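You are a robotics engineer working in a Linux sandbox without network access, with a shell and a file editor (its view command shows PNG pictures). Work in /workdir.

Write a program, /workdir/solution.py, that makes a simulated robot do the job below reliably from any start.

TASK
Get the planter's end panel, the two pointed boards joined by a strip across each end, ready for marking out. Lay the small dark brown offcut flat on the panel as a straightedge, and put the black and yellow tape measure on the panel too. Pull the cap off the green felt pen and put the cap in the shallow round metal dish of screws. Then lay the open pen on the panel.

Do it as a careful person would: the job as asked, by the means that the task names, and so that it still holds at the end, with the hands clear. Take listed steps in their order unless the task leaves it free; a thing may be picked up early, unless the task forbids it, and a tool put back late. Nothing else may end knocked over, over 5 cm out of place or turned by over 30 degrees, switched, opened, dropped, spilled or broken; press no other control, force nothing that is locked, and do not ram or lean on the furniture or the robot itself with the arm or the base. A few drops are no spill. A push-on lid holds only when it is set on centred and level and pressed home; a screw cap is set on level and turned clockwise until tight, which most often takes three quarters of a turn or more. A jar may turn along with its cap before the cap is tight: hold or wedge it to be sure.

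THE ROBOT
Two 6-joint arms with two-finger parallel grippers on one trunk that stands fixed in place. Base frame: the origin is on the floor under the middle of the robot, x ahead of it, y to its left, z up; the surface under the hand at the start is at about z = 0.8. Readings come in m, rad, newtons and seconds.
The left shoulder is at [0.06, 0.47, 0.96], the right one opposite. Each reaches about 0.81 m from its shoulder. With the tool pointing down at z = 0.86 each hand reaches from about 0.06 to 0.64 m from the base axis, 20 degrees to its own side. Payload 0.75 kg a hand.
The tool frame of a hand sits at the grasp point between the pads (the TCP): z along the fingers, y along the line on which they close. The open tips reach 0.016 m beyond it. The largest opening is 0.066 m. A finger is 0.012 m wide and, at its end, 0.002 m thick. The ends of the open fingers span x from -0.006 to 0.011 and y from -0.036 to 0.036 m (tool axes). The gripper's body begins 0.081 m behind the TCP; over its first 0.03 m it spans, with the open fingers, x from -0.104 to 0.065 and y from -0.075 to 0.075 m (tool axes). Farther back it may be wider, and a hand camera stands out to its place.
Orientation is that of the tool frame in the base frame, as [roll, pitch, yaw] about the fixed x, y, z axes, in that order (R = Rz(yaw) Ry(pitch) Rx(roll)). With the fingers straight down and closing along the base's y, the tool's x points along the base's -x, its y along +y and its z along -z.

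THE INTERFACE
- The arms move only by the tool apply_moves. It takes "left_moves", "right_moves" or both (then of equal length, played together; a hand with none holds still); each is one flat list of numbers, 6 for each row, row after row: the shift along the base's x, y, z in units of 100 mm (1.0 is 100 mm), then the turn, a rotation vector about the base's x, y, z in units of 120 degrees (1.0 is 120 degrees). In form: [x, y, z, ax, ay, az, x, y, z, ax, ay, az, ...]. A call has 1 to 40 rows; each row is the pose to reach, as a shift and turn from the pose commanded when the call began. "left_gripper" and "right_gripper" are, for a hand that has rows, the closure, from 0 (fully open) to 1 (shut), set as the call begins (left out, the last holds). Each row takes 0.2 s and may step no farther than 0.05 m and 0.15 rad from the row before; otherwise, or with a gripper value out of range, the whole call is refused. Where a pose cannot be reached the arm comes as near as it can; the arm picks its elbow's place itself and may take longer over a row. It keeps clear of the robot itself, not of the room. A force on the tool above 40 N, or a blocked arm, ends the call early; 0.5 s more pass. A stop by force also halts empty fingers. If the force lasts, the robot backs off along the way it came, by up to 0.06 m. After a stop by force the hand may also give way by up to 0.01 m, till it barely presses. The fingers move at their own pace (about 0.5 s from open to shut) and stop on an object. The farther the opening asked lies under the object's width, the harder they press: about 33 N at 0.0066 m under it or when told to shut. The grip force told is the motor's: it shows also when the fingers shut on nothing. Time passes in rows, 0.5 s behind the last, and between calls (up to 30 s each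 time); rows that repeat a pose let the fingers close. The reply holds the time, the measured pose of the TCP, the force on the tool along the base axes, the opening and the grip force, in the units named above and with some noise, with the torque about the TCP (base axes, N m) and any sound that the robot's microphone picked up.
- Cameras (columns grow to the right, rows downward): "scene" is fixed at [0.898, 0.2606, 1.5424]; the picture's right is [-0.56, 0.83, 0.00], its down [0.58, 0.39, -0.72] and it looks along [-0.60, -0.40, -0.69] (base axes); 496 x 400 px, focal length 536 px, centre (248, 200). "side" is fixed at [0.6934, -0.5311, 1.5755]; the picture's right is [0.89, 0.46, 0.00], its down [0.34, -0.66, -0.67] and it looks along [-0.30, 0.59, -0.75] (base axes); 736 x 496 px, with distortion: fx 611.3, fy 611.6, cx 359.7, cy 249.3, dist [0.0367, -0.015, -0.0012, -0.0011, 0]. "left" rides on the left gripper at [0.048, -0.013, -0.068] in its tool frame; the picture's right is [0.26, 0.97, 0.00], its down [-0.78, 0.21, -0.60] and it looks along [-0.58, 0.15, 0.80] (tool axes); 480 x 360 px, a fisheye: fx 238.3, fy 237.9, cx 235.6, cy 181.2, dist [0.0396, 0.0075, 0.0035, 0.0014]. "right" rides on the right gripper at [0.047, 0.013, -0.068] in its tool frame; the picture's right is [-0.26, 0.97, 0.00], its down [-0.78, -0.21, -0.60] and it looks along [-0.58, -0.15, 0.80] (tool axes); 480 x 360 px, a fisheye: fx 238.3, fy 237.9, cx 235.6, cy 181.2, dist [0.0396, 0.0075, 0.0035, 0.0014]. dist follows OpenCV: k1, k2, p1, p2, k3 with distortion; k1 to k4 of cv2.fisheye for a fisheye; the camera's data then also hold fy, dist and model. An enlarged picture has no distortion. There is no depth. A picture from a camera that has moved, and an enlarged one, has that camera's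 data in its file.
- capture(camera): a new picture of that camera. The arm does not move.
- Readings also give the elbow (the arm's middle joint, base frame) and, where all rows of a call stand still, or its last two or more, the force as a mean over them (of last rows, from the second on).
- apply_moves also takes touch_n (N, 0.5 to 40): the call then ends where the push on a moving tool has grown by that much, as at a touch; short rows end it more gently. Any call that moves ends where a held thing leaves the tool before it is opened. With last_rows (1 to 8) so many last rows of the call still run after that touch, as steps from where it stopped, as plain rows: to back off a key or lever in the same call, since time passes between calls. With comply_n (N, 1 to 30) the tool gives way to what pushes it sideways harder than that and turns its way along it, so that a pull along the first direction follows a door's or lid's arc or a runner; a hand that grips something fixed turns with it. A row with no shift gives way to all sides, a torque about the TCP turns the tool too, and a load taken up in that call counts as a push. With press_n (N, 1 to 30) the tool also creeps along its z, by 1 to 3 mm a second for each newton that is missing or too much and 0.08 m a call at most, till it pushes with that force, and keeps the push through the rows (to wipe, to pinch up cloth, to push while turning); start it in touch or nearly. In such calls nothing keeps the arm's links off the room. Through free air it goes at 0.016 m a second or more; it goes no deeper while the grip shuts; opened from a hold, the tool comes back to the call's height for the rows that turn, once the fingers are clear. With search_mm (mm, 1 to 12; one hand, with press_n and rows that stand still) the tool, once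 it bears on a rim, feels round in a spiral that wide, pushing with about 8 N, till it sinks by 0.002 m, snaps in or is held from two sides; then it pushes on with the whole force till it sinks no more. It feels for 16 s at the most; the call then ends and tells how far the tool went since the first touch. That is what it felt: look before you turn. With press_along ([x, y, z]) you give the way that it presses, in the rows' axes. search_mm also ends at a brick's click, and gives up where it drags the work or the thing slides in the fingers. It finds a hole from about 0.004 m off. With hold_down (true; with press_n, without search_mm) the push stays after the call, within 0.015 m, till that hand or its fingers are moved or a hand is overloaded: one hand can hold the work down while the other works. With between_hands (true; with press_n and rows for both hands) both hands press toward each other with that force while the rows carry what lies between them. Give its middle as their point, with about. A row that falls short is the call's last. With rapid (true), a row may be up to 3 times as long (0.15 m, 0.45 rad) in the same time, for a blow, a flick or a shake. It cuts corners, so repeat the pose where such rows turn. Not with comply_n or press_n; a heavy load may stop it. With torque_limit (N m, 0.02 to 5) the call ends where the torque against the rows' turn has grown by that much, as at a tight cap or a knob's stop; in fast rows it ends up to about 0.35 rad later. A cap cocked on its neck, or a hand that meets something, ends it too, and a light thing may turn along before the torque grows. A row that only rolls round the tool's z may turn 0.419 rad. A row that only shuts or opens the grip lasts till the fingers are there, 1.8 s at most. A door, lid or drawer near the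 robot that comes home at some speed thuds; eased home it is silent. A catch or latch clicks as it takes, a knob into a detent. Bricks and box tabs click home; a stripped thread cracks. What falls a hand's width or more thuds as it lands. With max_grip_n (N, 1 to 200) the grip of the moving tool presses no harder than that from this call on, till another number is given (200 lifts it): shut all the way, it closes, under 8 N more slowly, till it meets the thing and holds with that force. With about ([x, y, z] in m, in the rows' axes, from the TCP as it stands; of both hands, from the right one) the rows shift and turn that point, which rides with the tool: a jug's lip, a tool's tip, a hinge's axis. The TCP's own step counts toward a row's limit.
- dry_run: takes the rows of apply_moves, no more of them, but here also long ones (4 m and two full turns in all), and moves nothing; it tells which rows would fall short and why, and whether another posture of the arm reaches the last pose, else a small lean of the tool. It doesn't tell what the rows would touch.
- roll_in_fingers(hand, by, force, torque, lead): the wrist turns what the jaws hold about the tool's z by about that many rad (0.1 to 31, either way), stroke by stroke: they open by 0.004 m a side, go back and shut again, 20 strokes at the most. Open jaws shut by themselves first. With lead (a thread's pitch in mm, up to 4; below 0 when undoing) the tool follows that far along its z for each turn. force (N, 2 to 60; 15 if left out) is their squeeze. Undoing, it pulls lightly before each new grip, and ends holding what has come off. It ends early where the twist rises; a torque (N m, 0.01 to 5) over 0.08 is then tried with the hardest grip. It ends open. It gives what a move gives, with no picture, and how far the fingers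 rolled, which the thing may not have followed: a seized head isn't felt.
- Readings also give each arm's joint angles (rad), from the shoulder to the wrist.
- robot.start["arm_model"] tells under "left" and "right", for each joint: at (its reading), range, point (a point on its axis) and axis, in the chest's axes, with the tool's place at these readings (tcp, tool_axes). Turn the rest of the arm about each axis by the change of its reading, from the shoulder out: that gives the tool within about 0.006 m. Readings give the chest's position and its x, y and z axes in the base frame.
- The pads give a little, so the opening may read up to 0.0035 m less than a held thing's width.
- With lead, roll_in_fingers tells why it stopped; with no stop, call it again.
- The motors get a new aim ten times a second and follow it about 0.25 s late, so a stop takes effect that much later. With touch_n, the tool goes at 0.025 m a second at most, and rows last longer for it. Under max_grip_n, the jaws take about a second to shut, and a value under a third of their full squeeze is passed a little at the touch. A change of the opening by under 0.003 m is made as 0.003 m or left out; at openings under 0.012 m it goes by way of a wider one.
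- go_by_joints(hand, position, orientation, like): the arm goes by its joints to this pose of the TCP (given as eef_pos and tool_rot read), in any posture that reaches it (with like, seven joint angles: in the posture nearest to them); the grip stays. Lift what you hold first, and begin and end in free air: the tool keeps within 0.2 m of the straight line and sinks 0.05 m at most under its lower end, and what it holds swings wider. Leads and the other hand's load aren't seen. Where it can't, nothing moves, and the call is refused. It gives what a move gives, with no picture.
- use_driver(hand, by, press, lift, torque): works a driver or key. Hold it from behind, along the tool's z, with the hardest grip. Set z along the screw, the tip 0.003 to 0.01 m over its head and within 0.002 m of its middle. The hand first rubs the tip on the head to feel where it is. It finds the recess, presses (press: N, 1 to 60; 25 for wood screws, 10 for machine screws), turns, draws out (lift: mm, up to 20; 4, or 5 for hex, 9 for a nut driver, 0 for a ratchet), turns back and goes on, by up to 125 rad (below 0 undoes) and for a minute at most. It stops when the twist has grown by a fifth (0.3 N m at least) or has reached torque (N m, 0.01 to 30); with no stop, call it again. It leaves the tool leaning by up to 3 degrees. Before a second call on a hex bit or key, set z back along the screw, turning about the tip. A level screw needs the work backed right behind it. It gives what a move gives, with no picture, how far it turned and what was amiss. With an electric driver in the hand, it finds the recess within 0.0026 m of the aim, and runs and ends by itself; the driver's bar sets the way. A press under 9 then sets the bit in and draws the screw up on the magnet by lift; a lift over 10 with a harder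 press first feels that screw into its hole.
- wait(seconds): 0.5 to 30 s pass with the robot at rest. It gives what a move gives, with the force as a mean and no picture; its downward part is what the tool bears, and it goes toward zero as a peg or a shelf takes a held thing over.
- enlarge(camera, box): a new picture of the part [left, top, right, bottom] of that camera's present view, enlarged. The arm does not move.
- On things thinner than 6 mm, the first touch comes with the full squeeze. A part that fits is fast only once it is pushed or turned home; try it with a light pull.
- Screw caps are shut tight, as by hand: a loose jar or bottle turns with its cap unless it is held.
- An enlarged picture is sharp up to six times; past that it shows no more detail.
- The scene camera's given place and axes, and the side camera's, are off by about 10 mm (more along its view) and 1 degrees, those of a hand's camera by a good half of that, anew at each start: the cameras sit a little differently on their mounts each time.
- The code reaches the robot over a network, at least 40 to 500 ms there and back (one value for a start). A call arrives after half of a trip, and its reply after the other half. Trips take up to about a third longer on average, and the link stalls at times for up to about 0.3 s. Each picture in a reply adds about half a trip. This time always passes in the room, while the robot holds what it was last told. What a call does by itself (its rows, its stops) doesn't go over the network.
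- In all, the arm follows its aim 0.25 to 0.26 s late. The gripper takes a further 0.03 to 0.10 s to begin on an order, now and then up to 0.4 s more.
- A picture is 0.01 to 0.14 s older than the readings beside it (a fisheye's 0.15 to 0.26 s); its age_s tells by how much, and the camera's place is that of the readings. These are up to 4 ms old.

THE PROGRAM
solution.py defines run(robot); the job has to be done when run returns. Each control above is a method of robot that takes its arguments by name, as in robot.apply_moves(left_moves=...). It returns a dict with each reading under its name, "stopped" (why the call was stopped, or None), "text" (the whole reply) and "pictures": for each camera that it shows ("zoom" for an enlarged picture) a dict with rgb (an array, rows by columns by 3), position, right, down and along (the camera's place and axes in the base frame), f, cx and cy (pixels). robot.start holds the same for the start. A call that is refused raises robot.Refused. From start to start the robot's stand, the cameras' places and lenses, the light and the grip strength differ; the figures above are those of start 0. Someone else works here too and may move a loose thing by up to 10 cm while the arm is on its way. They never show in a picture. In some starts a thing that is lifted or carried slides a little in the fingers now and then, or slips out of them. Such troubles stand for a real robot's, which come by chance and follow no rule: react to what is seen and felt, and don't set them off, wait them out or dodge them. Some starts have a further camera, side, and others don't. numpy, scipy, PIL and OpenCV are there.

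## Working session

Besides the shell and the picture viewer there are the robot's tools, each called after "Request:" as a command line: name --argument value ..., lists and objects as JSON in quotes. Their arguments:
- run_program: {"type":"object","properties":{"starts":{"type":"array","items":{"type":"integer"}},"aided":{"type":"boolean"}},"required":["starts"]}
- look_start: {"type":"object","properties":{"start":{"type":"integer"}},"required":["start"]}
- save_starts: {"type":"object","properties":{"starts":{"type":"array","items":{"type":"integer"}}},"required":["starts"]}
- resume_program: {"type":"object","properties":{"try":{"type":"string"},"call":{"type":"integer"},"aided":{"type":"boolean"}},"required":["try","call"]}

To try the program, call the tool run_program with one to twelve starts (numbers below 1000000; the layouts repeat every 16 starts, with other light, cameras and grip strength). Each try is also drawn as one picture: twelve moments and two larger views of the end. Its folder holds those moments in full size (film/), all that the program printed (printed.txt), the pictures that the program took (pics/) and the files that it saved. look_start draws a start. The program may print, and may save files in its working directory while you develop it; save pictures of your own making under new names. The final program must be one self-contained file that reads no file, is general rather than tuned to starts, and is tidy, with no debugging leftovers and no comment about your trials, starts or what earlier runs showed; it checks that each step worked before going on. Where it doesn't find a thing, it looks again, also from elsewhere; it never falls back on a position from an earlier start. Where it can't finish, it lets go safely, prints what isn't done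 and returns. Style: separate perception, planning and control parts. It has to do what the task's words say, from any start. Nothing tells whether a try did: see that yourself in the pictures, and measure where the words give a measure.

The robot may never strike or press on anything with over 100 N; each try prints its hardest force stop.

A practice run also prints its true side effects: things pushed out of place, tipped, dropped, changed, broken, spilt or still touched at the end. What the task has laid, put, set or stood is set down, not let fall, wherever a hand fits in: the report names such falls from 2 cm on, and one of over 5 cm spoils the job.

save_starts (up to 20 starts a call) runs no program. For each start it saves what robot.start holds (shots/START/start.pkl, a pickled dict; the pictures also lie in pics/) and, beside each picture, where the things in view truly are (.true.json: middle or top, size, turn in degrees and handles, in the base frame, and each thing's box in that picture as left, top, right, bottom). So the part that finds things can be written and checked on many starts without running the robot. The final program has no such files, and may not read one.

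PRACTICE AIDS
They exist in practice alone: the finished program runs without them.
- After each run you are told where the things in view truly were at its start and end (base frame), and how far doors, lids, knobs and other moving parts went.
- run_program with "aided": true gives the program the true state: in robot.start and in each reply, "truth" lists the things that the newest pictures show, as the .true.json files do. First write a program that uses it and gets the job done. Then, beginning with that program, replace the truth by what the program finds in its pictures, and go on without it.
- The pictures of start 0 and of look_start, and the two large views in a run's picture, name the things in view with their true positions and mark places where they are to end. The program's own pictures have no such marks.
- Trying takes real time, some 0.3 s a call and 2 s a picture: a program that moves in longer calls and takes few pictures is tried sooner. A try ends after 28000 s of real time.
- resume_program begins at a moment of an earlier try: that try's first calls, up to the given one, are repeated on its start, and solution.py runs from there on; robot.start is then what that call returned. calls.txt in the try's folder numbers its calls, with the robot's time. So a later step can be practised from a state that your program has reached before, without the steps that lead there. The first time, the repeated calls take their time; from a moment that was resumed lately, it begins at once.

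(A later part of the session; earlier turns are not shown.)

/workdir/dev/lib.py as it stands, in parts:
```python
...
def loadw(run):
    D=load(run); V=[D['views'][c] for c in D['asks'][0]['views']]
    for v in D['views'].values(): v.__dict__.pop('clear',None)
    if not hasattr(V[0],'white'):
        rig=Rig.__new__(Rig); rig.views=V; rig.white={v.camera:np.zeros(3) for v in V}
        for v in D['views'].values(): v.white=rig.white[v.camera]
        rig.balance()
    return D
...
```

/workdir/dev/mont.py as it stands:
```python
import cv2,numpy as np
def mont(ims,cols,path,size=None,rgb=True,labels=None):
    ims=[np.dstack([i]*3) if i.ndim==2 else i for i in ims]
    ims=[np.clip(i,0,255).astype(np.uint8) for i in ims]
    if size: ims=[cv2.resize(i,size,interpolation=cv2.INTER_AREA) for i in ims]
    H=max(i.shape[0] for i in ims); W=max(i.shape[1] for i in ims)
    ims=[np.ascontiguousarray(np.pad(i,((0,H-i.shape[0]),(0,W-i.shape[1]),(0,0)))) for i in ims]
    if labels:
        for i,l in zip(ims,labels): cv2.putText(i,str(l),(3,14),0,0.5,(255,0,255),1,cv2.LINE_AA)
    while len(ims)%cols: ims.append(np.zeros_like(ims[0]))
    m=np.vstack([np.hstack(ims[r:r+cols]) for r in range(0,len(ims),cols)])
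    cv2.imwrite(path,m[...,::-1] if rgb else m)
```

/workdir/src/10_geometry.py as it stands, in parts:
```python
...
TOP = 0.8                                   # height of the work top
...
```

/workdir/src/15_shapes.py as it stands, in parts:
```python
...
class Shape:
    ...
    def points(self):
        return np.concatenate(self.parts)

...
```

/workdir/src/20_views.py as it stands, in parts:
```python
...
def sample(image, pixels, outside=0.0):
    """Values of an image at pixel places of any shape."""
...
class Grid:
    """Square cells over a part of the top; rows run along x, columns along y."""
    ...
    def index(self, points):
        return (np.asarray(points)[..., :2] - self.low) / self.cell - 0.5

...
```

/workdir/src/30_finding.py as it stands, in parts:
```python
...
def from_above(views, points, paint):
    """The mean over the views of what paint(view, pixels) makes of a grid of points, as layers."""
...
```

Request:
run_program --starts '[16,17,18,19,20,21,22,23,24,25,26,27]'

```text
start 16: the program ran to its end; ended at 473 s after 249 calls; force stops 0; side effects: none; picture: runs/011_start16/film.png
truly, at the start (base frame, m): dark offcut middle [0.5, 0.1, 0.81], turned -90.0 degrees; planter end panel middle [0.52, -0.07, 0.819], turned 0.0 degrees; tape measure middle [0.44, -0.25, 0.827], turned 0.0 degrees; felt pen middle [0.32, 0.142, 0.804], turned -91.0 degrees; pen cap middle [0.261, 0.142, 0.805], turned -91.0 degrees; tape lock middle [0.478, -0.25, 0.833], slid to -0.0 (shut 0.0, open 0.008); wood screw middle [0.455, 0.249, 0.807], turned -12.0 degrees; wood screw middle [0.474, 0.249, 0.807], turned -12.0 degrees; wood screw middle [0.467, 0.251, 0.807], turned 168.0 degrees; screw dish middle [0.48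, 0.25, 0.808], turned -90.0 degrees; wood screw middle [0.493, 0.249, 0.807], turned -12.0 degrees; wood screw middle [0.486, 0.251, 0.807], turned 168.0 degrees; wood screw middle [0.505, 0.251, 0.807], turned 168.0 degrees; brown screw box left flap middle [0.648, 0.164, 0.91], turned to 6.0 degrees (shut 0.0, open 110.0)
truly, at the end (base frame, m): dark offcut middle [0.453, -0.017, 0.829], turned -1.0 degrees; planter end panel middle [0.52, -0.07, 0.819], turned 0.0 degrees; tape measure middle [0.529, -0.132, 0.845], turned 0.0 degrees; felt pen middle [0.465, -0.075, 0.822], turned 90.0 degrees; pen cap middle [0.479, 0.274, 0.809], turned -89.0 degrees; wood screw middle [0.467, 0.251, 0.807], turned 168.0 degrees; wood screw middle [0.455, 0.249, 0.807], turned -12.0 degrees; started screw middle [0.62, -0.604, 0.845], turned -90.0 degrees; wood screw middle [0.486, 0.251, 0.807], turned 168.0 degrees; wood screw middle [0.474, 0.249, 0.807], turned -12.0 degrees; screw dish middle [0.48, 0.25, 0.808], turned -90.0 degrees; wood screw middle [0.505, 0.251, 0.807], turned 168.0 degrees; wood screw middle [0.493, 0.249, 0.807], turned -12.0 degrees; wood chip middle [0.619, 0.367, 0.801], turned 25.0 degrees; short batten middle [0.663, -0.604, 0.827], turned 0.0 degrees
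truly, parts that move: tape lock slides from 0 (shut) to 8 (open) mm: -0 at the start, -0 to -0 on the way, -0 at the end; brown screw box left flap turns from 0 (shut) to 110 (open) degrees: 6 at the start, 6 to 6 on the way, 6 at the end; brown screw box lid turns from 0 (shut) to 170 (open) degrees: 177.2 at the start, 177.2 to 177.2 on the way, 177.2 at the end; brown screw box lock tab turns from -89 (shut) to 110 (open) degrees: 22 at the start, 22 to 22 on the way, 22 at the end; brown screw box right flap turns from 0 (shut) to 110 (open) degrees: 14 at the start, 14 to 14 on the way, 14 at the end; tape hook slides from 0 (shut) to 56 (open) mm: -0 at the start, -0 to -0 on the way, -0 at the end
[249] Done: the panel is ready for marking out
249 calls

start 17: the program ran to its end; ended at 544 s after 290 calls; force stops 0; side effects: none; picture: runs/011_start17/film.png
truly, at the start (base frame, m): dark offcut middle [0.55, 0.15, 0.81], turned -90.0 degrees; planter end panel middle [0.57, -0.02, 0.819], turned 0.0 degrees; tape measure middle [0.49, -0.2, 0.827], turned 0.0 degrees; felt pen middle [0.37, 0.192, 0.804], turned -91.0 degrees; pen cap middle [0.311, 0.192, 0.805], turned -91.0 degrees; wood screw middle [0.505, 0.299, 0.807], turned -12.0 degrees; wood screw middle [0.524, 0.299, 0.807], turned -12.0 degrees; wood screw middle [0.517, 0.301, 0.807], turned 168.0 degrees; tape lock middle [0.528, -0.2, 0.833], slid to -0.0 (shut 0.0, open 0.008); screw dish middle [0.53, 0.3, 0.808], turned -90.0 degrees; tape hook middle [0.5, -0.2, 0.806], slid to -0.0 (shut 0.0, open 0.056); wood screw middle [0.543, 0.299, 0.807], turned -12.0 degrees; wood screw middle [0.536, 0.301, 0.807], turned 168.0 degrees; wood screw middle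 [0.555, 0.301, 0.807], turned 168.0 degrees; brown screw box left flap middle [0.698, 0.214, 0.91], turned to 6.0 degrees (shut 0.0, open 110.0); brown screw box lock tab middle [0.753, 0.162, 0.912], turned to 22.0 degrees (shut -89.0, open 110.0)
truly, at the end (base frame, m): dark offcut middle [0.502, 0.032, 0.829], turned 0.0 degrees; planter end panel middle [0.57, -0.021, 0.819], turned 0.0 degrees; tape measure middle [0.578, -0.083, 0.845], turned 1.0 degrees; felt pen middle [0.515, -0.037, 0.822], turned 90.0 degrees; pen cap middle [0.532, 0.325, 0.809], turned 89.0 degrees; wood screw middle [0.505, 0.299, 0.807], turned -12.0 degrees; wood screw middle [0.517, 0.301, 0.807], turned 168.0 degrees; wood screw middle [0.524, 0.299, 0.807], turned -12.0 degrees; wood screw middle [0.536, 0.301, 0.807], turned 168.0 degrees; screw dish middle [0.53, 0.3, 0.808], turned -90.0 degrees; wood screw middle [0.543, 0.299, 0.807], turned -12.0 degrees; wood screw middle [0.555, 0.301, 0.807], turned 168.0 degrees
truly, parts that move: tape lock slides from 0 (shut) to 8 (open) mm: -0 at the start, -0 to -0 on the way, -0 at the end; tape hook slides from 0 (shut) to 56 (open) mm: -0 at the start, -0 to -0 on the way, -0 at the end; brown screw box left flap turns from 0 (shut) to 110 (open) degrees: 6 at the start, 6 to 6 on the way, 6 at the end; brown screw box lock tab turns from -89 (shut) to 110 (open) degrees: 22 at the start, 22 to 22 on the way, 22 at the end; brown screw box lid turns from 0 (shut) to 170 (open) degrees: 177.2 at the start, 177.2 to 177.2 on the way, 177.2 at the end; brown screw box right flap turns from 0 (shut) to 110 (open) degrees: 14 at the start, 14 to 14 on the way, 14 at the end
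[290] Done: the panel is ready for marking out
290 calls

start 18: the program ran to its end; ended at 407 s after 269 calls; force stops 0; side effects: none; picture: runs/011_start18/film.png
truly, at the start (base frame, m): dark offcut middle [0.5, 0.15, 0.81], turned -90.0 degrees; planter end panel middle [0.52, -0.02, 0.819], turned 0.0 degrees; tape measure middle [0.44, -0.2, 0.827], turned 0.0 degrees; felt pen middle [0.32, 0.192, 0.804], turned -91.0 degrees; pen cap middle [0.261, 0.192, 0.805], turned -91.0 degrees; tape lock middle [0.478, -0.2, 0.833], slid to -0.0 (shut 0.0, open 0.008); tape hook middle [0.45, -0.2, 0.806], slid to -0.0 (shut 0.0, open 0.056); wood screw middle [0.455, 0.299, 0.807], turned -12.0 degrees; wood screw middle [0.474, 0.299, 0.807], turned -12.0 degrees; wood screw middle [0.467, 0.301, 0.807], turned 168.0 degrees; screw dish middle [0.48, 0.3, 0.808], turned -90.0 degrees; wood screw middle [0.493, 0.299, 0.807], turned -12.0 degrees; wood screw middle [0.486, 0.301, 0.807], turned 168.0 degrees; wood screw middle [0.505, 0.301, 0.807], turned 168.0 degrees; brown screw box left flap middle [0.648, 0.214, 0.91], turned to 6.0 degrees (shut 0.0, open 110.0); wood chip middle [0.628, -0.172, 0.801], turned -30.0 degrees
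truly, at the end (base frame, m): dark offcut middle [0.453, 0.034, 0.829], turned 0.0 degrees; planter end panel middle [0.52, -0.02, 0.819], turned 0.0 degrees; tape measure middle [0.529, -0.084, 0.845], turned 0.0 degrees; felt pen middle [0.465, -0.024, 0.822], turned 91.0 degrees; pen cap middle [0.484, 0.325, 0.809], turned -89.0 degrees; wood screw middle [0.468, 0.3, 0.807], turned 175.0 degrees; wood screw middle [0.455, 0.299, 0.807], turned -12.0 degrees; wood screw middle [0.486, 0.301, 0.807], turned 168.0 degrees; wood screw middle [0.474, 0.299, 0.807], turned -12.0 degrees; screw dish middle [0.48, 0.3, 0.808], turned -90.0 degrees; wood screw middle [0.505, 0.301, 0.807], turned 168.0 degrees; wood screw middle [0.493, 0.299, 0.807], turned -12.0 degrees; short batten middle [0.663, -0.553, 0.827], turned 0.0 degrees; pointed picket middle [0.619, -0.716, 0.809], turned -90.0 degrees
truly, parts that move: tape lock slides from 0 (shut) to 8 (open) mm: -0 at the start, -0 to -0 on the way, -0 at the end; tape hook slides from 0 (shut) to 56 (open) mm: -0 at the start, -0 to -0 on the way, -0 at the end; brown screw box left flap turns from 0 (shut) to 110 (open) degrees: 6 at the start, 6 to 6 on the way, 6 at the end; brown screw box lid turns from 0 (shut) to 170 (open) degrees: 177.2 at the start, 177.2 to 177.2 on the way, 177.2 at the end; brown screw box lock tab turns from -89 (shut) to 110 (open) degrees: 22 at the start, 22 to 22 on the way, 22 at the end; brown screw box right flap turns from 0 (shut) to 110 (open) degrees: 14 at the start, 14 to 14 on the way, 14 at the end
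[269] Done: the panel is ready for marking out
269 calls

start 19: the program ran to its end; ended at 201 s after 79 calls; force stops 0; side effects: none; picture: runs/011_start19/film.png
truly, at the start (base frame, m): dark offcut middle [0.5, 0.1, 0.81], turned -90.0 degrees; planter end panel middle [0.52, -0.07, 0.819], turned 0.0 degrees; tape measure middle [0.44, -0.25, 0.827], turned 0.0 degrees; felt pen middle [0.32, 0.142, 0.804], turned -91.0 degrees; tape lock middle [0.478, -0.25, 0.833], slid to -0.0 (shut 0.0, open 0.008); pen cap middle [0.261, 0.142, 0.805], turned -91.0 degrees; wood screw middle [0.455, 0.249, 0.807], turned -12.0 degrees; wood screw middle [0.474, 0.249, 0.807], turned -12.0 degrees; wood screw middle [0.467, 0.251, 0.807], turned 168.0 degrees; screw dish middle [0.48, 0.25, 0.808], turned -90.0 degrees; wood screw middle [0.493, 0.249, 0.807], turned -12.0 degrees; wood screw middle [0.486, 0.251, 0.807], turned 168.0 degrees; wood screw middle [0.505, 0.251, 0.807], turned 168.0 degrees; brown screw box left flap middle [0.648, 0.164, 0.91], turned to 6.0 degrees (shut 0.0, open 110.0); brown screw box lock tab middle [0.703, 0.113, 0.912], turned to 22.0 degrees (shut -89.0, open 110.0); brown screw box middle [0.713, 0.142, 0.854], turned -18.0 degrees
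truly, at the end (base frame, m): dark offcut middle [0.588, 0.112, 0.81], turned -92.0 degrees; planter end panel middle [0.52, -0.07, 0.819], turned 0.0 degrees; tape measure middle [0.44, -0.25, 0.827], turned 0.0 degrees; felt pen middle [0.32, 0.142, 0.804], turned -91.0 degrees; tape lock middle [0.478, -0.25, 0.833], slid to -0.0 (shut 0.0, open 0.008); screw dish middle [0.48, 0.25, 0.808], turned -90.0 degrees; started screw middle [0.62, -0.603, 0.845], turned -90.0 degrees; pen cap middle [0.261, 0.142, 0.805], turned -91.0 degrees; short batten middle [0.663, -0.603, 0.827], turned 0.0 degrees
truly, parts that move: tape lock slides from 0 (shut) to 8 (open) mm: -0 at the start, -0 to -0 on the way, -0 at the end; brown screw box left flap turns from 0 (shut) to 110 (open) degrees: 6 at the start, 6 to 6 on the way, 6 at the end; brown screw box lock tab turns from -89 (shut) to 110 (open) degrees: 22 at the start, 22 to 22 on the way, 22 at the end; brown screw box lid turns from 0 (shut) to 170 (open) degrees: 177.2 at the start, 177.2 to 177.2 on the way, 177.2 at the end; brown screw box right flap turns from 0 (shut) to 110 (open) degrees: 14 at the start, 14 to 14 on the way, 14 at the end
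[54] no hand can take the offcut as it lies; making way
[58] no hand can take the offcut as it lies; trying again
[59] no hand can take the offcut as it lies; making way
[60] no hand can take the offcut as it lies; trying again
[61] no hand can take the offcut as it lies; making way
[62] no hand can take the offcut as it lies; trying again
[63] no hand can take the offcut as it lies; making way
[64] no hand can take the offcut as it lies; trying again
[65] no hand can take the offcut as it lies; making way
[66] no hand can take the offcut as it lies; trying again
[67] no hand can take the offcut as it lies; making way
[68] no hand can take the offcut as it lies; trying again
[69] no hand can take the offcut as it lies; making way
[70] no hand can take the offcut as it lies; trying again
[71] no hand can take the offcut as it lies; making way
[72] no hand can take the offcut as it lies; trying again
[73] no hand can take the offcut as it lies; making way
[74] no hand can take the offcut as it lies; trying again
[75] no hand can take the offcut as it lies; making way
[76] no hand can take the offcut as it lies; trying again
[79] Not done: the offcut lying flat on the panel; the tape measure on the panel; the pen's cap in the dish; the open pen lyi
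79 calls

start 20: the program ran to its end; ended at 417 s after 257 calls; force stops 0; side effects: none; picture: runs/011_start20/film.png
truly, at the start (base frame, m): dark offcut middle [0.55, 0.15, 0.81], turned -90.0 degrees; planter end panel middle [0.57, -0.02, 0.819], turned 0.0 degrees; tape measure middle [0.49, -0.2, 0.827], turned 0.0 degrees; felt pen middle [0.37, 0.192, 0.804], turned -91.0 degrees; tape lock middle [0.528, -0.2, 0.833], slid to -0.0 (shut 0.0, open 0.008); pen cap middle [0.311, 0.192, 0.805], turned -91.0 degrees
truly, at the end (base frame, m): dark offcut middle [0.503, 0.032, 0.829], turned 0.0 degrees; planter end panel middle [0.57, -0.021, 0.819], turned 0.0 degrees; tape measure middle [0.578, -0.083, 0.845], turned 2.0 degrees; felt pen middle [0.515, -0.035, 0.822], turned 91.0 degrees; pen cap middle [0.535, 0.326, 0.809], turned -90.0 degrees; wood screw middle [0.517, 0.301, 0.807], turned 168.0 degrees; wood screw middle [0.505, 0.299, 0.807], turned -12.0 degrees; wood screw middle [0.524, 0.299, 0.807], turned -12.0 degrees; wood screw middle [0.536, 0.301, 0.807], turned 168.0 degrees; screw dish middle [0.53, 0.3, 0.808], turned -90.0 degrees; wood screw middle [0.543, 0.299, 0.807], turned -12.0 degrees; wood screw middle [0.555, 0.301, 0.807], turned 168.0 degrees; started screw middle [0.67, -0.553, 0.845], turned -90.0 degrees
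truly, parts that move: tape lock slides from 0 (shut) to 8 (open) mm: -0 at the start, -0 to -0 on the way, -0 at the end; brown screw box left flap turns from 0 (shut) to 110 (open) degrees: 6 at the start, 6 to 6 on the way, 6 at the end; brown screw box lock tab turns from -89 (shut) to 110 (open) degrees: 22 at the start, 22 to 22 on the way, 22 at the end; brown screw box lid turns from 0 (shut) to 170 (open) degrees: 177.2 at the start, 177.2 to 177.2 on the way, 177.2 at the end; tape hook slides from 0 (shut) to 56 (open) mm: -0 at the start, -0 to -0 on the way, -0 at the end; brown screw box right flap turns from 0 (shut) to 110 (open) degrees: 14 at the start, 14 to 14 on the way, 14 at the end
[257] Done: the panel is ready for marking out
257 calls

start 21: the program ran to its end; ended at 422 s after 238 calls; force stops 0; side effects: none; picture: runs/011_start21/film.png
truly, at the start (base frame, m): dark offcut middle [0.5, 0.15, 0.81], turned -90.0 degrees; planter end panel middle [0.52, -0.02, 0.819], turned 0.0 degrees; tape measure middle [0.44, -0.2, 0.827], turned 0.0 degrees; felt pen middle [0.32, 0.192, 0.804], turned -91.0 degrees; wood screw middle [0.455, 0.299, 0.807], turned -12.0 degrees; wood screw middle [0.474, 0.299, 0.807], turned -12.0 degrees; wood screw middle [0.467, 0.301, 0.807], turned 168.0 degrees; screw dish middle [0.48, 0.3, 0.808], turned -90.0 degrees; wood screw middle [0.493, 0.299, 0.807], turned -12.0 degrees; wood screw middle [0.486, 0.301, 0.807], turned 168.0 degrees; wood screw middle [0.505, 0.301, 0.807], turned 168.0 degrees; pen cap middle [0.261, 0.192, 0.805], turned -91.0 degrees; brown screw box left flap middle [0.648, 0.214, 0.91], turned to 6.0 degrees (shut 0.0, open 110.0); brown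 screw box lock tab middle [0.703, 0.162, 0.912], turned to 22.0 degrees (shut -89.0, open 110.0); tape lock middle [0.478, -0.2, 0.833], slid to -0.0 (shut 0.0, open 0.008); brown screw box lid middle [0.738, 0.27, 0.913], turned to 177.2 degrees (shut 0.0, open 170.0)
truly, at the end (base frame, m): dark offcut middle [0.452, 0.033, 0.829], turned 0.0 degrees; planter end panel middle [0.521, -0.023, 0.819], turned 0.0 degrees; tape measure middle [0.527, -0.085, 0.845], turned 1.0 degrees; felt pen middle [0.464, -0.027, 0.822], turned 90.0 degrees; pen cap middle [0.479, 0.324, 0.809], turned -89.0 degrees; wood screw middle [0.467, 0.301, 0.807], turned 168.0 degrees; wood screw middle [0.455, 0.299, 0.807], turned -12.0 degrees; wood screw middle [0.486, 0.301, 0.807], turned 168.0 degrees; wood screw middle [0.474, 0.299, 0.807], turned -12.0 degrees; screw dish middle [0.48, 0.3, 0.808], turned -90.0 degrees; wood screw middle [0.505, 0.301, 0.807], turned 168.0 degrees; wood screw middle [0.493, 0.299, 0.807], turned -12.0 degrees; started screw middle [0.62, -0.554, 0.845], turned -90.0 degrees; wood chip middle [0.619, 0.417, 0.801], turned 25.0 degrees; short batten middle [0.663, -0.554, 0.827], turned 0.0 degrees; pointed picket middle [0.619, -0.716, 0.809], turned -90.0 degrees
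truly, parts that move: brown screw box left flap turns from 0 (shut) to 110 (open) degrees: 6 at the start, 6 to 6 on the way, 6 at the end; brown screw box lock tab turns from -89 (shut) to 110 (open) degrees: 22 at the start, 22 to 22 on the way, 22 at the end; tape lock slides from 0 (shut) to 8 (open) mm: -0 at the start, -0 to -0 on the way, -0 at the end; brown screw box lid turns from 0 (shut) to 170 (open) degrees: 177.2 at the start, 177.2 to 177.2 on the way, 177.2 at the end; brown screw box right flap turns from 0 (shut) to 110 (open) degrees: 14 at the start, 14 to 14 on the way, 14 at the end; tape hook slides from 0 (shut) to 56 (open) mm: -0 at the start, -0 to -0 on the way, -0 at the end
[238] Done: the panel is ready for marking out
238 calls

start 22: the program ran to its end; ended at 548 s after 286 calls; force stops 0; side effects: none; picture: runs/011_start22/film.png
truly, at the start (base frame, m): dark offcut middle [0.5, 0.1, 0.81], turned -90.0 degrees; planter end panel middle [0.52, -0.07, 0.819], turned 0.0 degrees; tape measure middle [0.44, -0.25, 0.827], turned 0.0 degrees; felt pen middle [0.32, 0.142, 0.804], turned -91.0 degrees; pen cap middle [0.261, 0.142, 0.805], turned -91.0 degrees; wood screw middle [0.455, 0.249, 0.807], turned -12.0 degrees; wood screw middle [0.474, 0.249, 0.807], turned -12.0 degrees; wood screw middle [0.467, 0.251, 0.807], turned 168.0 degrees; tape lock middle [0.478, -0.25, 0.833], slid to -0.0 (shut 0.0, open 0.008); screw dish middle [0.48, 0.25, 0.808], turned -90.0 degrees; wood screw middle [0.493, 0.249, 0.807], turned -12.0 degrees; tape hook middle [0.45, -0.25, 0.806], slid to -0.0 (shut 0.0, open 0.056); wood screw middle [0.486, 0.251, 0.807], turned 168.0 degrees; wood screw middle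 [0.505, 0.251, 0.807], turned 168.0 degrees; brown screw box left flap middle [0.648, 0.164, 0.91], turned to 6.0 degrees (shut 0.0, open 110.0); brown screw box lock tab middle [0.703, 0.113, 0.912], turned to 22.0 degrees (shut -89.0, open 110.0)
truly, at the end (base frame, m): dark offcut middle [0.45, -0.017, 0.829], turned 0.0 degrees; planter end panel middle [0.52, -0.071, 0.819], turned 0.0 degrees; tape measure middle [0.529, -0.134, 0.845], turned 1.0 degrees; felt pen middle [0.465, -0.078, 0.822], turned 89.0 degrees; pen cap middle [0.475, 0.273, 0.809], turned -82.0 degrees; wood screw middle [0.467, 0.25, 0.807], turned 168.0 degrees; wood screw middle [0.455, 0.249, 0.807], turned -12.0 degrees; started screw middle [0.62, -0.603, 0.845], turned -90.0 degrees; wood screw middle [0.486, 0.251, 0.807], turned 168.0 degrees; wood screw middle [0.474, 0.249, 0.807], turned -12.0 degrees; screw dish middle [0.48, 0.25, 0.808], turned -90.0 degrees; wood screw middle [0.505, 0.251, 0.807], turned 168.0 degrees; wood screw middle [0.493, 0.249, 0.807], turned -12.0 degrees; wood chip middle [0.619, 0.367, 0.801], turned 25.0 degrees; short batten middle [0.663, -0.603, 0.827], turned 0.0 degrees
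truly, parts that move: tape lock slides from 0 (shut) to 8 (open) mm: -0 at the start, -0 to -0 on the way, -0 at the end; tape hook slides from 0 (shut) to 56 (open) mm: -0 at the start, -0 to -0 on the way, -0 at the end; brown screw box left flap turns from 0 (shut) to 110 (open) degrees: 6 at the start, 6 to 6 on the way, 6 at the end; brown screw box lock tab turns from -89 (shut) to 110 (open) degrees: 22 at the start, 22 to 22 on the way, 22 at the end; brown screw box lid turns from 0 (shut) to 170 (open) degrees: 177.2 at the start, 177.2 to 177.2 on the way, 177.2 at the end; brown screw box right flap turns from 0 (shut) to 110 (open) degrees: 14 at the start, 14 to 14 on the way, 14 at the end
[286] Done: the panel is ready for marking out
286 calls

start 23: the program ran to its end; ended at 490 s after 261 calls; force stops 0; side effects: none; picture: runs/011_start23/film.png
truly, at the start (base frame, m): dark offcut middle [0.55, 0.15, 0.81], turned -90.0 degrees; planter end panel middle [0.57, -0.02, 0.819], turned 0.0 degrees; tape measure middle [0.49, -0.2, 0.827], turned 0.0 degrees; felt pen middle [0.37, 0.192, 0.804], turned -91.0 degrees; pen cap middle [0.311, 0.192, 0.805], turned -91.0 degrees; wood screw middle [0.505, 0.299, 0.807], turned -12.0 degrees; tape hook middle [0.5, -0.2, 0.806], slid to -0.0 (shut 0.0, open 0.056); tape lock middle [0.528, -0.2, 0.833], slid to -0.0 (shut 0.0, open 0.008); wood screw middle [0.524, 0.299, 0.807], turned -12.0 degrees; wood screw middle [0.517, 0.301, 0.807], turned 168.0 degrees; screw dish middle [0.53, 0.3, 0.808], turned -90.0 degrees; wood screw middle [0.543, 0.299, 0.807], turned -12.0 degrees; wood screw middle [0.536, 0.301, 0.807], turned 168.0 degrees; wood screw middle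 [0.555, 0.301, 0.807], turned 168.0 degrees; brown screw box left flap middle [0.698, 0.214, 0.91], turned to 6.0 degrees (shut 0.0, open 110.0)
truly, at the end (base frame, m): dark offcut middle [0.501, 0.033, 0.829], turned 0.0 degrees; planter end panel middle [0.57, -0.018, 0.819], turned 0.0 degrees; tape measure middle [0.578, -0.081, 0.845], turned 1.0 degrees; felt pen middle [0.514, -0.034, 0.822], turned 90.0 degrees; pen cap middle [0.531, 0.323, 0.809], turned -90.0 degrees; wood screw middle [0.517, 0.301, 0.807], turned 168.0 degrees; wood screw middle [0.505, 0.299, 0.807], turned -12.0 degrees; wood screw middle [0.524, 0.299, 0.807], turned -12.0 degrees; wood screw middle [0.536, 0.301, 0.807], turned 168.0 degrees; screw dish middle [0.53, 0.3, 0.808], turned -90.0 degrees; wood screw middle [0.543, 0.299, 0.807], turned -12.0 degrees; wood screw middle [0.555, 0.301, 0.807], turned 168.0 degrees
truly, parts that move: tape hook slides from 0 (shut) to 56 (open) mm: -0 at the start, -0 to -0 on the way, -0 at the end; tape lock slides from 0 (shut) to 8 (open) mm: -0 at the start, -0 to -0 on the way, -0 at the end; brown screw box left flap turns from 0 (shut) to 110 (open) degrees: 6 at the start, 6 to 6 on the way, 6 at the end; brown screw box lock tab turns from -89 (shut) to 110 (open) degrees: 22 at the start, 22 to 22 on the way, 22 at the end; brown screw box lid turns from 0 (shut) to 170 (open) degrees: 177.2 at the start, 177.2 to 177.2 on the way, 177.2 at the end; brown screw box right flap turns from 0 (shut) to 110 (open) degrees: 14 at the start, 14 to 14 on the way, 14 at the end
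[261] Done: the panel is ready for marking out
261 calls

start 24: the program ran to its end; ended at 414 s after 246 calls; force stops 0; side effects: none; picture: runs/011_start24/film.png
truly, at the start (base frame, m): dark offcut middle [0.5, 0.15, 0.81], turned -90.0 degrees; planter end panel middle [0.52, -0.02, 0.819], turned 0.0 degrees; tape measure middle [0.44, -0.2, 0.827], turned 0.0 degrees; felt pen middle [0.32, 0.192, 0.804], turned -91.0 degrees; tape lock middle [0.478, -0.2, 0.833], slid to -0.0 (shut 0.0, open 0.008); pen cap middle [0.261, 0.192, 0.805], turned -91.0 degrees; wood screw middle [0.455, 0.299, 0.807], turned -12.0 degrees; wood screw middle [0.474, 0.299, 0.807], turned -12.0 degrees; wood screw middle [0.467, 0.301, 0.807], turned 168.0 degrees; screw dish middle [0.48, 0.3, 0.808], turned -90.0 degrees; wood screw middle [0.493, 0.299, 0.807], turned -12.0 degrees; wood screw middle [0.486, 0.301, 0.807], turned 168.0 degrees; wood screw middle [0.505, 0.301, 0.807], turned 168.0 degrees; brown screw box left flap middle [0.648, 0.214, 0.91], turned to 6.0 degrees (shut 0.0, open 110.0); brown screw box lock tab middle [0.703, 0.162, 0.912], turned to 22.0 degrees (shut -89.0, open 110.0)
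truly, at the end (base frame, m): dark offcut middle [0.453, 0.034, 0.829], turned 0.0 degrees; planter end panel middle [0.52, -0.02, 0.819], turned 0.0 degrees; tape measure middle [0.526, -0.084, 0.845], turned 1.0 degrees; felt pen middle [0.465, -0.023, 0.822], turned 91.0 degrees; pen cap middle [0.482, 0.324, 0.809], turned -90.0 degrees; wood screw middle [0.467, 0.301, 0.807], turned 168.0 degrees; wood screw middle [0.455, 0.299, 0.807], turned -12.0 degrees; wood screw middle [0.474, 0.299, 0.807], turned -12.0 degrees; screw dish middle [0.48, 0.3, 0.808], turned -90.0 degrees; wood screw middle [0.505, 0.301, 0.807], turned 168.0 degrees; wood screw middle [0.493, 0.299, 0.807], turned -12.0 degrees; wood screw middle [0.486, 0.279, 0.807], turned 171.0 degrees; wood chip middle [0.619, 0.417, 0.801], turned 25.0 degrees; short batten middle [0.663, -0.554, 0.827], turned 0.0 degrees; pointed picket middle [0.619, -0.716, 0.809], turned -90.0 degrees
truly, parts that move: tape lock slides from 0 (shut) to 8 (open) mm: -0 at the start, -0 to -0 on the way, -0 at the end; brown screw box left flap turns from 0 (shut) to 110 (open) degrees: 6 at the start, 6 to 6 on the way, 6 at the end; brown screw box lock tab turns from -89 (shut) to 110 (open) degrees: 22 at the start, 22 to 22 on the way, 22 at the end; brown screw box lid turns from 0 (shut) to 170 (open) degrees: 177.2 at the start, 177.2 to 177.2 on the way, 177.2 at the end; tape hook slides from 0 (shut) to 56 (open) mm: -0 at the start, -0 to -0 on the way, -0 at the end; brown screw box right flap turns from 0 (shut) to 110 (open) degrees: 14 at the start, 14 to 14 on the way, 14 at the end
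[246] Done: the panel is ready for marking out
246 calls

start 25: the program ran to its end; ended at 158 s after 66 calls; force stops 0; side effects: none; picture: runs/011_start25/film.png
truly, at the start (base frame, m): dark offcut middle [0.5, 0.1, 0.81], turned -90.0 degrees; planter end panel middle [0.52, -0.07, 0.819], turned 0.0 degrees; tape measure middle [0.44, -0.25, 0.827], turned 0.0 degrees; felt pen middle [0.32, 0.142, 0.804], turned -91.0 degrees; tape lock middle [0.478, -0.25, 0.833], slid to -0.0 (shut 0.0, open 0.008); tape hook middle [0.45, -0.25, 0.806], slid to -0.0 (shut 0.0, open 0.056)
truly, at the end (base frame, m): dark offcut middle [0.5, 0.1, 0.81], turned -90.0 degrees; planter end panel middle [0.52, -0.07, 0.819], turned 0.0 degrees; tape measure middle [0.44, -0.25, 0.827], turned 0.0 degrees; felt pen middle [0.32, 0.142, 0.804], turned -91.0 degrees; tape lock middle [0.478, -0.25, 0.833], slid to -0.0 (shut 0.0, open 0.008); tape hook middle [0.45, -0.25, 0.806], slid to -0.0 (shut 0.0, open 0.056); wood screw middle [0.467, 0.251, 0.807], turned 168.0 degrees; wood screw middle [0.455, 0.249, 0.807], turned -12.0 degrees; wood screw middle [0.486, 0.251, 0.807], turned 168.0 degrees; wood screw middle [0.474, 0.249, 0.807], turned -12.0 degrees; screw dish middle [0.48, 0.25, 0.808], turned -90.0 degrees; wood screw middle [0.505, 0.251, 0.807], turned 168.0 degrees; wood screw middle [0.493, 0.249, 0.807], turned -12.0 degrees; wood chip middle [0.619, 0.367, 0.801], turned 25.0 degrees; pen cap middle [0.261, 0.142, 0.805], turned -91.0 degrees; short batten middle [0.663, -0.604, 0.827], turned 0.0 degrees
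truly, parts that move: tape lock slides from 0 (shut) to 8 (open) mm: -0 at the start, -0 to -0 on the way, -0 at the end; tape hook slides from 0 (shut) to 56 (open) mm: -0 at the start, -0 to -0 on the way, -0 at the end; brown screw box left flap turns from 0 (shut) to 110 (open) degrees: 6 at the start, 6 to 6 on the way, 6 at the end; brown screw box lid turns from 0 (shut) to 170 (open) degrees: 177.2 at the start, 177.2 to 177.2 on the way, 177.2 at the end; brown screw box lock tab turns from -89 (shut) to 110 (open) degrees: 22 at the start, 22 to 22 on the way, 22 at the end
[46] no hand can take the offcut as it lies; making way
[47] no hand can take the offcut as it lies; trying again
[48] no hand can take the offcut as it lies; making way
[49] no hand can take the offcut as it lies; trying again
[50] no hand can take the offcut as it lies; making way
[51] no hand can take the offcut as it lies; trying again
[52] no hand can take the offcut as it lies; making way
[53] no hand can take the offcut as it lies; trying again
[54] no hand can take the offcut as it lies; making way
[55] no hand can take the offcut as it lies; trying again
[56] no hand can take the offcut as it lies; making way
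[57] no hand can take the offcut as it lies; trying again
[58] no hand can take the offcut as it lies; making way
[59] no hand can take the offcut as it lies; trying again
[60] no hand can take the offcut as it lies; making way
[61] no hand can take the offcut as it lies; trying again
[62] no hand can take the offcut as it lies; making way
[63] no hand can take the offcut as it lies; trying again
[64] no hand can take the offcut as it lies; making way
[65] no hand can take the offcut as it lies; trying again
[66] Not done: the offcut lying flat on the panel; the tape measure on the panel; the pen's cap in the dish; the open pen lyi
66 calls

start 26: the program ran to its end; ended at 462 s after 266 calls; force stops 0; side effects: none; picture: runs/011_start26/film.png
truly, at the start (base frame, m): dark offcut middle [0.55, 0.15, 0.81], turned -90.0 degrees; planter end panel middle [0.57, -0.02, 0.819], turned 0.0 degrees; tape measure middle [0.49, -0.2, 0.827], turned 0.0 degrees; felt pen middle [0.37, 0.192, 0.804], turned -91.0 degrees; tape hook middle [0.5, -0.2, 0.806], slid to -0.0 (shut 0.0, open 0.056); tape lock middle [0.528, -0.2, 0.833], slid to -0.0 (shut 0.0, open 0.008); pen cap middle [0.311, 0.192, 0.805], turned -91.0 degrees
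truly, at the end (base frame, m): dark offcut middle [0.501, 0.033, 0.829], turned 0.0 degrees; planter end panel middle [0.57, -0.02, 0.819], turned 0.0 degrees; tape measure middle [0.566, -0.084, 0.845], turned 1.0 degrees; felt pen middle [0.514, -0.038, 0.822], turned 90.0 degrees; wood screw middle [0.505, 0.299, 0.807], turned -12.0 degrees; wood screw middle [0.517, 0.301, 0.807], turned 168.0 degrees; pen cap middle [0.536, 0.325, 0.809], turned -95.0 degrees; wood screw middle [0.524, 0.299, 0.807], turned -12.0 degrees; wood screw middle [0.536, 0.301, 0.807], turned 168.0 degrees; screw dish middle [0.53, 0.3, 0.808], turned -90.0 degrees; wood screw middle [0.543, 0.299, 0.807], turned -12.0 degrees; wood screw middle [0.555, 0.301, 0.807], turned 167.0 degrees
truly, parts that move: tape hook slides from 0 (shut) to 56 (open) mm: -0 at the start, -0 to -0 on the way, -0 at the end; tape lock slides from 0 (shut) to 8 (open) mm: -0 at the start, -0 to -0 on the way, -0 at the end; brown screw box left flap turns from 0 (shut) to 110 (open) degrees: 6 at the start, 6 to 6 on the way, 6 at the end; brown screw box lock tab turns from -89 (shut) to 110 (open) degrees: 22 at the start, 22 to 22 on the way, 22 at the end; brown screw box lid turns from 0 (shut) to 170 (open) degrees: 177.2 at the start, 177.2 to 177.2 on the way, 177.2 at the end; brown screw box right flap turns from 0 (shut) to 110 (open) degrees: 14 at the start, 14 to 14 on the way, 14 at the end
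[266] Done: the panel is ready for marking out
266 calls

start 27: the program ran to its end; ended at 431 s after 264 calls; force stops 0; side effects: none; picture: runs/011_start27/film.png
truly, at the start (base frame, m): dark offcut middle [0.5, 0.15, 0.81], turned -90.0 degrees; planter end panel middle [0.52, -0.02, 0.819], turned 0.0 degrees; tape measure middle [0.44, -0.2, 0.827], turned 0.0 degrees; felt pen middle [0.32, 0.192, 0.804], turned -91.0 degrees; tape lock middle [0.478, -0.2, 0.833], slid to -0.0 (shut 0.0, open 0.008); tape hook middle [0.45, -0.2, 0.806], slid to -0.0 (shut 0.0, open 0.056); pen cap middle [0.261, 0.192, 0.805], turned -91.0 degrees
truly, at the end (base frame, m): dark offcut middle [0.452, 0.032, 0.829], turned 0.0 degrees; planter end panel middle [0.52, -0.02, 0.819], turned 0.0 degrees; tape measure middle [0.527, -0.084, 0.845], turned 1.0 degrees; felt pen middle [0.464, -0.028, 0.822], turned 89.0 degrees; pen cap middle [0.485, 0.324, 0.809], turned -92.0 degrees; wood screw middle [0.467, 0.301, 0.807], turned 168.0 degrees; wood screw middle [0.455, 0.299, 0.807], turned -12.0 degrees; wood screw middle [0.486, 0.301, 0.807], turned 168.0 degrees; wood screw middle [0.474, 0.299, 0.807], turned -12.0 degrees; screw dish middle [0.48, 0.3, 0.808], turned -90.0 degrees; wood screw middle [0.505, 0.301, 0.807], turned 168.0 degrees; wood screw middle [0.493, 0.299, 0.807], turned -12.0 degrees; wood chip middle [0.619, 0.417, 0.801], turned 25.0 degrees; short batten middle [0.663, -0.553, 0.827], turned 0.0 degrees; pointed picket middle [0.619, -0.716, 0.809], turned -90.0 degrees
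truly, parts that move: tape lock slides from 0 (shut) to 8 (open) mm: -0 at the start, -0 to -0 on the way, -0 at the end; tape hook slides from 0 (shut) to 56 (open) mm: -0 at the start, -0 to -0 on the way, -0 at the end; brown screw box left flap turns from 0 (shut) to 110 (open) degrees: 6 at the start, 6 to 6 on the way, 6 at the end; brown screw box lid turns from 0 (shut) to 170 (open) degrees: 177.2 at the start, 177.2 to 177.2 on the way, 177.2 at the end; brown screw box lock tab turns from -89 (shut) to 110 (open) degrees: 22 at the start, 22 to 22 on the way, 22 at the end; brown screw box right flap turns from 0 (shut) to 110 (open) degrees: 14 at the start, 14 to 14 on the way, 14 at the end
[264] Done: the panel is ready for marking out
264 calls
```

```bash
cd /workdir; for s in 19 25; do grep -E "find|confirm|polish" runs/011_start$s/log.txt | cut -c1-170 | head -24; echo; done
```

```text
polish 0.48 mm ties 80 {'left': 53, 'right': 52, 'scene': 13, 'side': 13}
  [46] #0 find panel 14 -> PANEL [522.4 -69.7 800. ] yaw -0.3 pitch -0 c=0.73 s=0.73/4.8 3.4s
  [46] #1 find dish 14 -> DISH [485.3 249.9 800. ] yaw -0.0 pitch -0 c=0.58 s=0.58/5.3 1.0s
  [46] #2 find_screws  14 -> 907  0.0s
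  [46] #3 find offcut 14 -> OFFCUT [504.2 100.6 810.5] yaw 89.8 pitch 0 c=0.72 s=0.74/5.7 2.2s
  [46] #4 find tape 14 -> TAPE_STANDING [ 443.8 -249.   827. ] yaw -0.2 pitch -0 c=0.69 s=0.69/5.6 6.5s
  [46] #5 find pen 14 -> PEN [318.2 143.6 805.2] yaw -0.8 pitch -0 c=0.83 s=0.85/4.5 3.2s
  [46] #6 find_clutter  14 -> 10  0.4s
  [54] #7 confirm PANEL 3 -> PANEL [522.6 -70.2 800. ] yaw -0.3 pitch -0 c=0.73 d=0.7 s=0.79/1.3 0.1s
  [54] #9 confirm OFFCUT 3 -> None s=0.00/1.5 0.0s
  [54] #10 find offcut 3 -> OFFCUT [592.3 110.9 810.5] yaw 87.8 pitch 0 c=0.79 s=0.83/1.8 0.5s
  [54] #12 confirm PEN 3 -> PEN [318.6 143.  805.2] yaw -1.0 pitch -0 c=0.83 d=1.0 s=0.93/1.0 0.0s

polish 0.44 mm ties 73 {'left': 48, 'right': 45, 'scene': 13, 'side': 13}
  [46] #0 find panel 14 -> PANEL [519.8 -69.7 800. ] yaw -0.3 pitch 0 c=0.45 s=0.45/4.6 3.1s
  [46] #1 find dish 14 -> DISH [482.5 250.2 800. ] yaw 0.0 pitch -0 c=0.56 s=0.56/5.5 0.9s
  [46] #2 find_screws  14 -> 907  0.0s
  [46] #3 find offcut 14 -> OFFCUT [501.5 100.9 810.5] yaw 89.8 pitch 0 c=0.82 s=0.85/5.8 1.9s
  [46] #4 find tape 14 -> TAPE_STANDING [ 441.3 -248.6  827. ] yaw 0.0 pitch 0 c=0.65 s=0.65/5.3 6.5s
  [46] #5 find pen 14 -> PEN [315.1 143.8 805.2] yaw -0.8 pitch -0 c=0.82 s=0.84/4.6 3.6s
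  [46] #6 find_clutter  14 -> 14  0.4s
```

View /workdir/runs/011_start19/film.png

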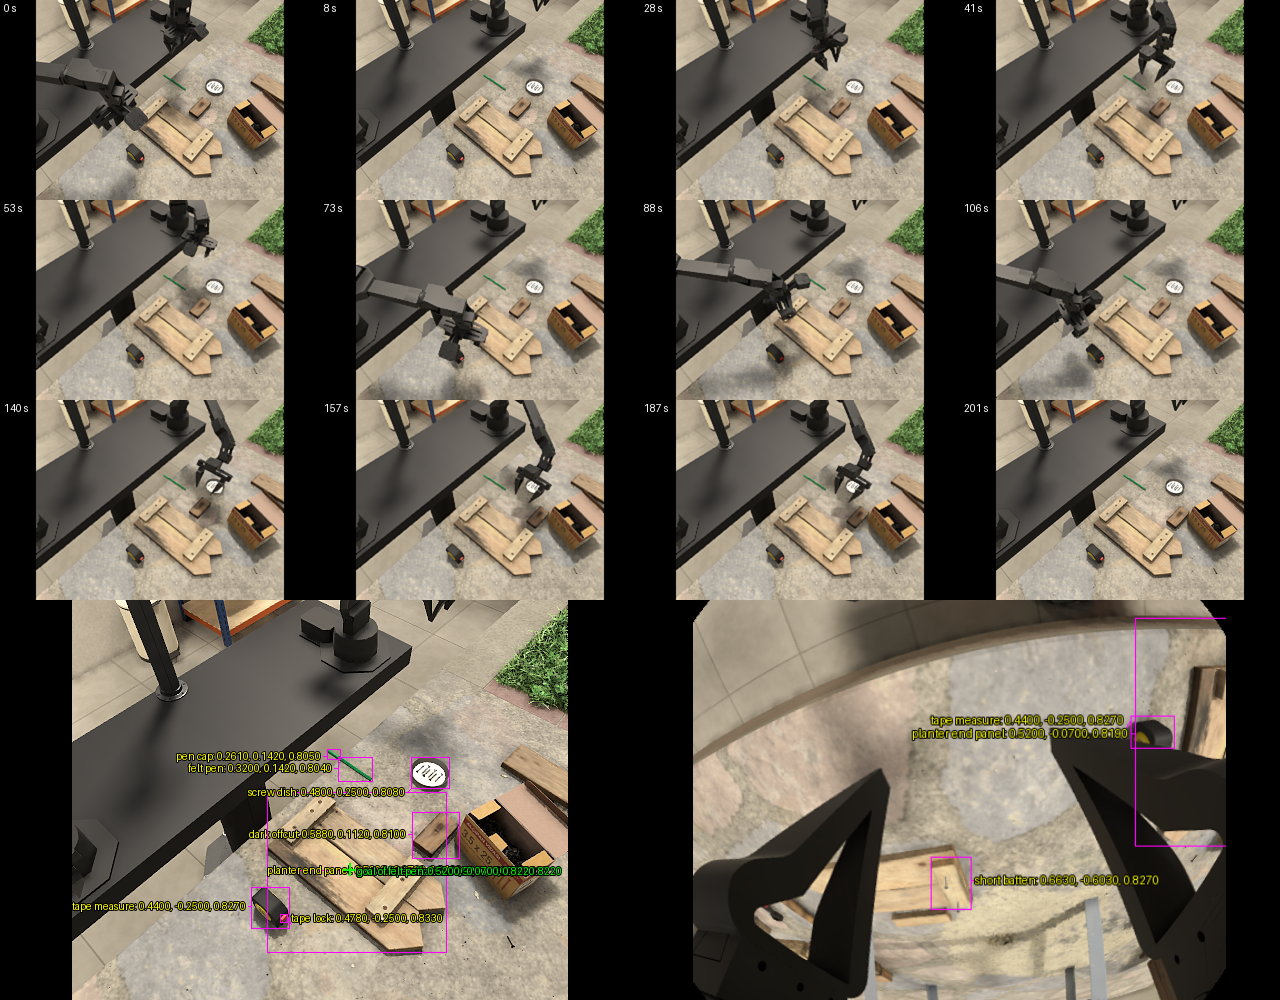

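```bash
cd /workdir/dev; cat > g1.py <<'E'
from lib import *
ims=[]
for run in sys.argv[1:]:
    D=loadw(run); V=[D['views'][c] for c in D['asks'][0]['views']]
    g=Grid([.25,-.4],[.9,.5],.0012); P=g.points(TOP)
    im=from_above(V,P,lambda v,px:list(np.moveaxis(sample(v.rgb.astype(np.float32),px),-1,0))); im=np.ascontiguousarray(np.moveaxis(im,0,-1).clip(0,255).astype(np.uint8))
    cl=[a for a in D['asks'] if a['fn']=='find_clutter'][0]['out']
    for s in cl:
        h=s[:,2].max()-TOP
        cv2.polylines(im,[np.round(g.index(s)[:,::-1]).astype(np.int32)],True,(255,int(h*1500),255-int(h*1500)),1)
        print(run,round(h,2),s[:,:2].min(0)*1000,s[:,:2].max(0)*1000)
    ims.append(im)
mont(ims,2,'/workdir/pics/g1.png')
E
python g1.py 011_start19 011_start25
```

```text
011_start19 0.04 [637.5  67.5] [857.5 182.5]
011_start19 0.06 [627.5  72.5] [857.5 182.5]
011_start19 0.08 [627.5  77.5] [857.5 182.5]
011_start19 0.1 [627.5  77.5] [857.5 187.5]
011_start19 0.12 [622.5  77.5] [827.5 187.5]
011_start19 0.14 [632.5 117.5] [672.5 177.5]
011_start19 0.14 [692.5  82.5] [732.5 122.5]
011_start19 0.14 [732.5  92.5] [772.5 137.5]
011_start19 0.16 [747.5  97.5] [787.5 147.5]
011_start19 0.18 [762.5  82.5] [797.5 122.5]
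011_start25 0.04 [587.5 377.5] [612.5 402.5]
011_start25 0.04 [617.5  62.5] [857.5 232.5]
011_start25 0.04 [647.5 427.5] [672.5 452.5]
011_start25 0.04 [662.5 347.5] [807.5 387.5]
011_start25 0.06 [617.5  57.5] [857.5 227.5]
011_start25 0.08 [607.5  62.5] [857.5 222.5]
011_start25 0.1 [607.5  62.5] [847.5 212.5]
011_start25 0.12 [597.5  57.5] [812.5 202.5]
011_start25 0.12 [632.5 172.5] [657.5 197.5]
011_start25 0.14 [582.5  47.5] [817.5 167.5]
011_start25 0.16 [572.5 117.5] [607.5 152.5]
011_start25 0.16 [652.5  52.5] [822.5 142.5]
011_start25 0.18 [672.5  52.5] [792.5 127.5]
011_start25 0.18 [792.5  72.5] [837.5 127.5]
```

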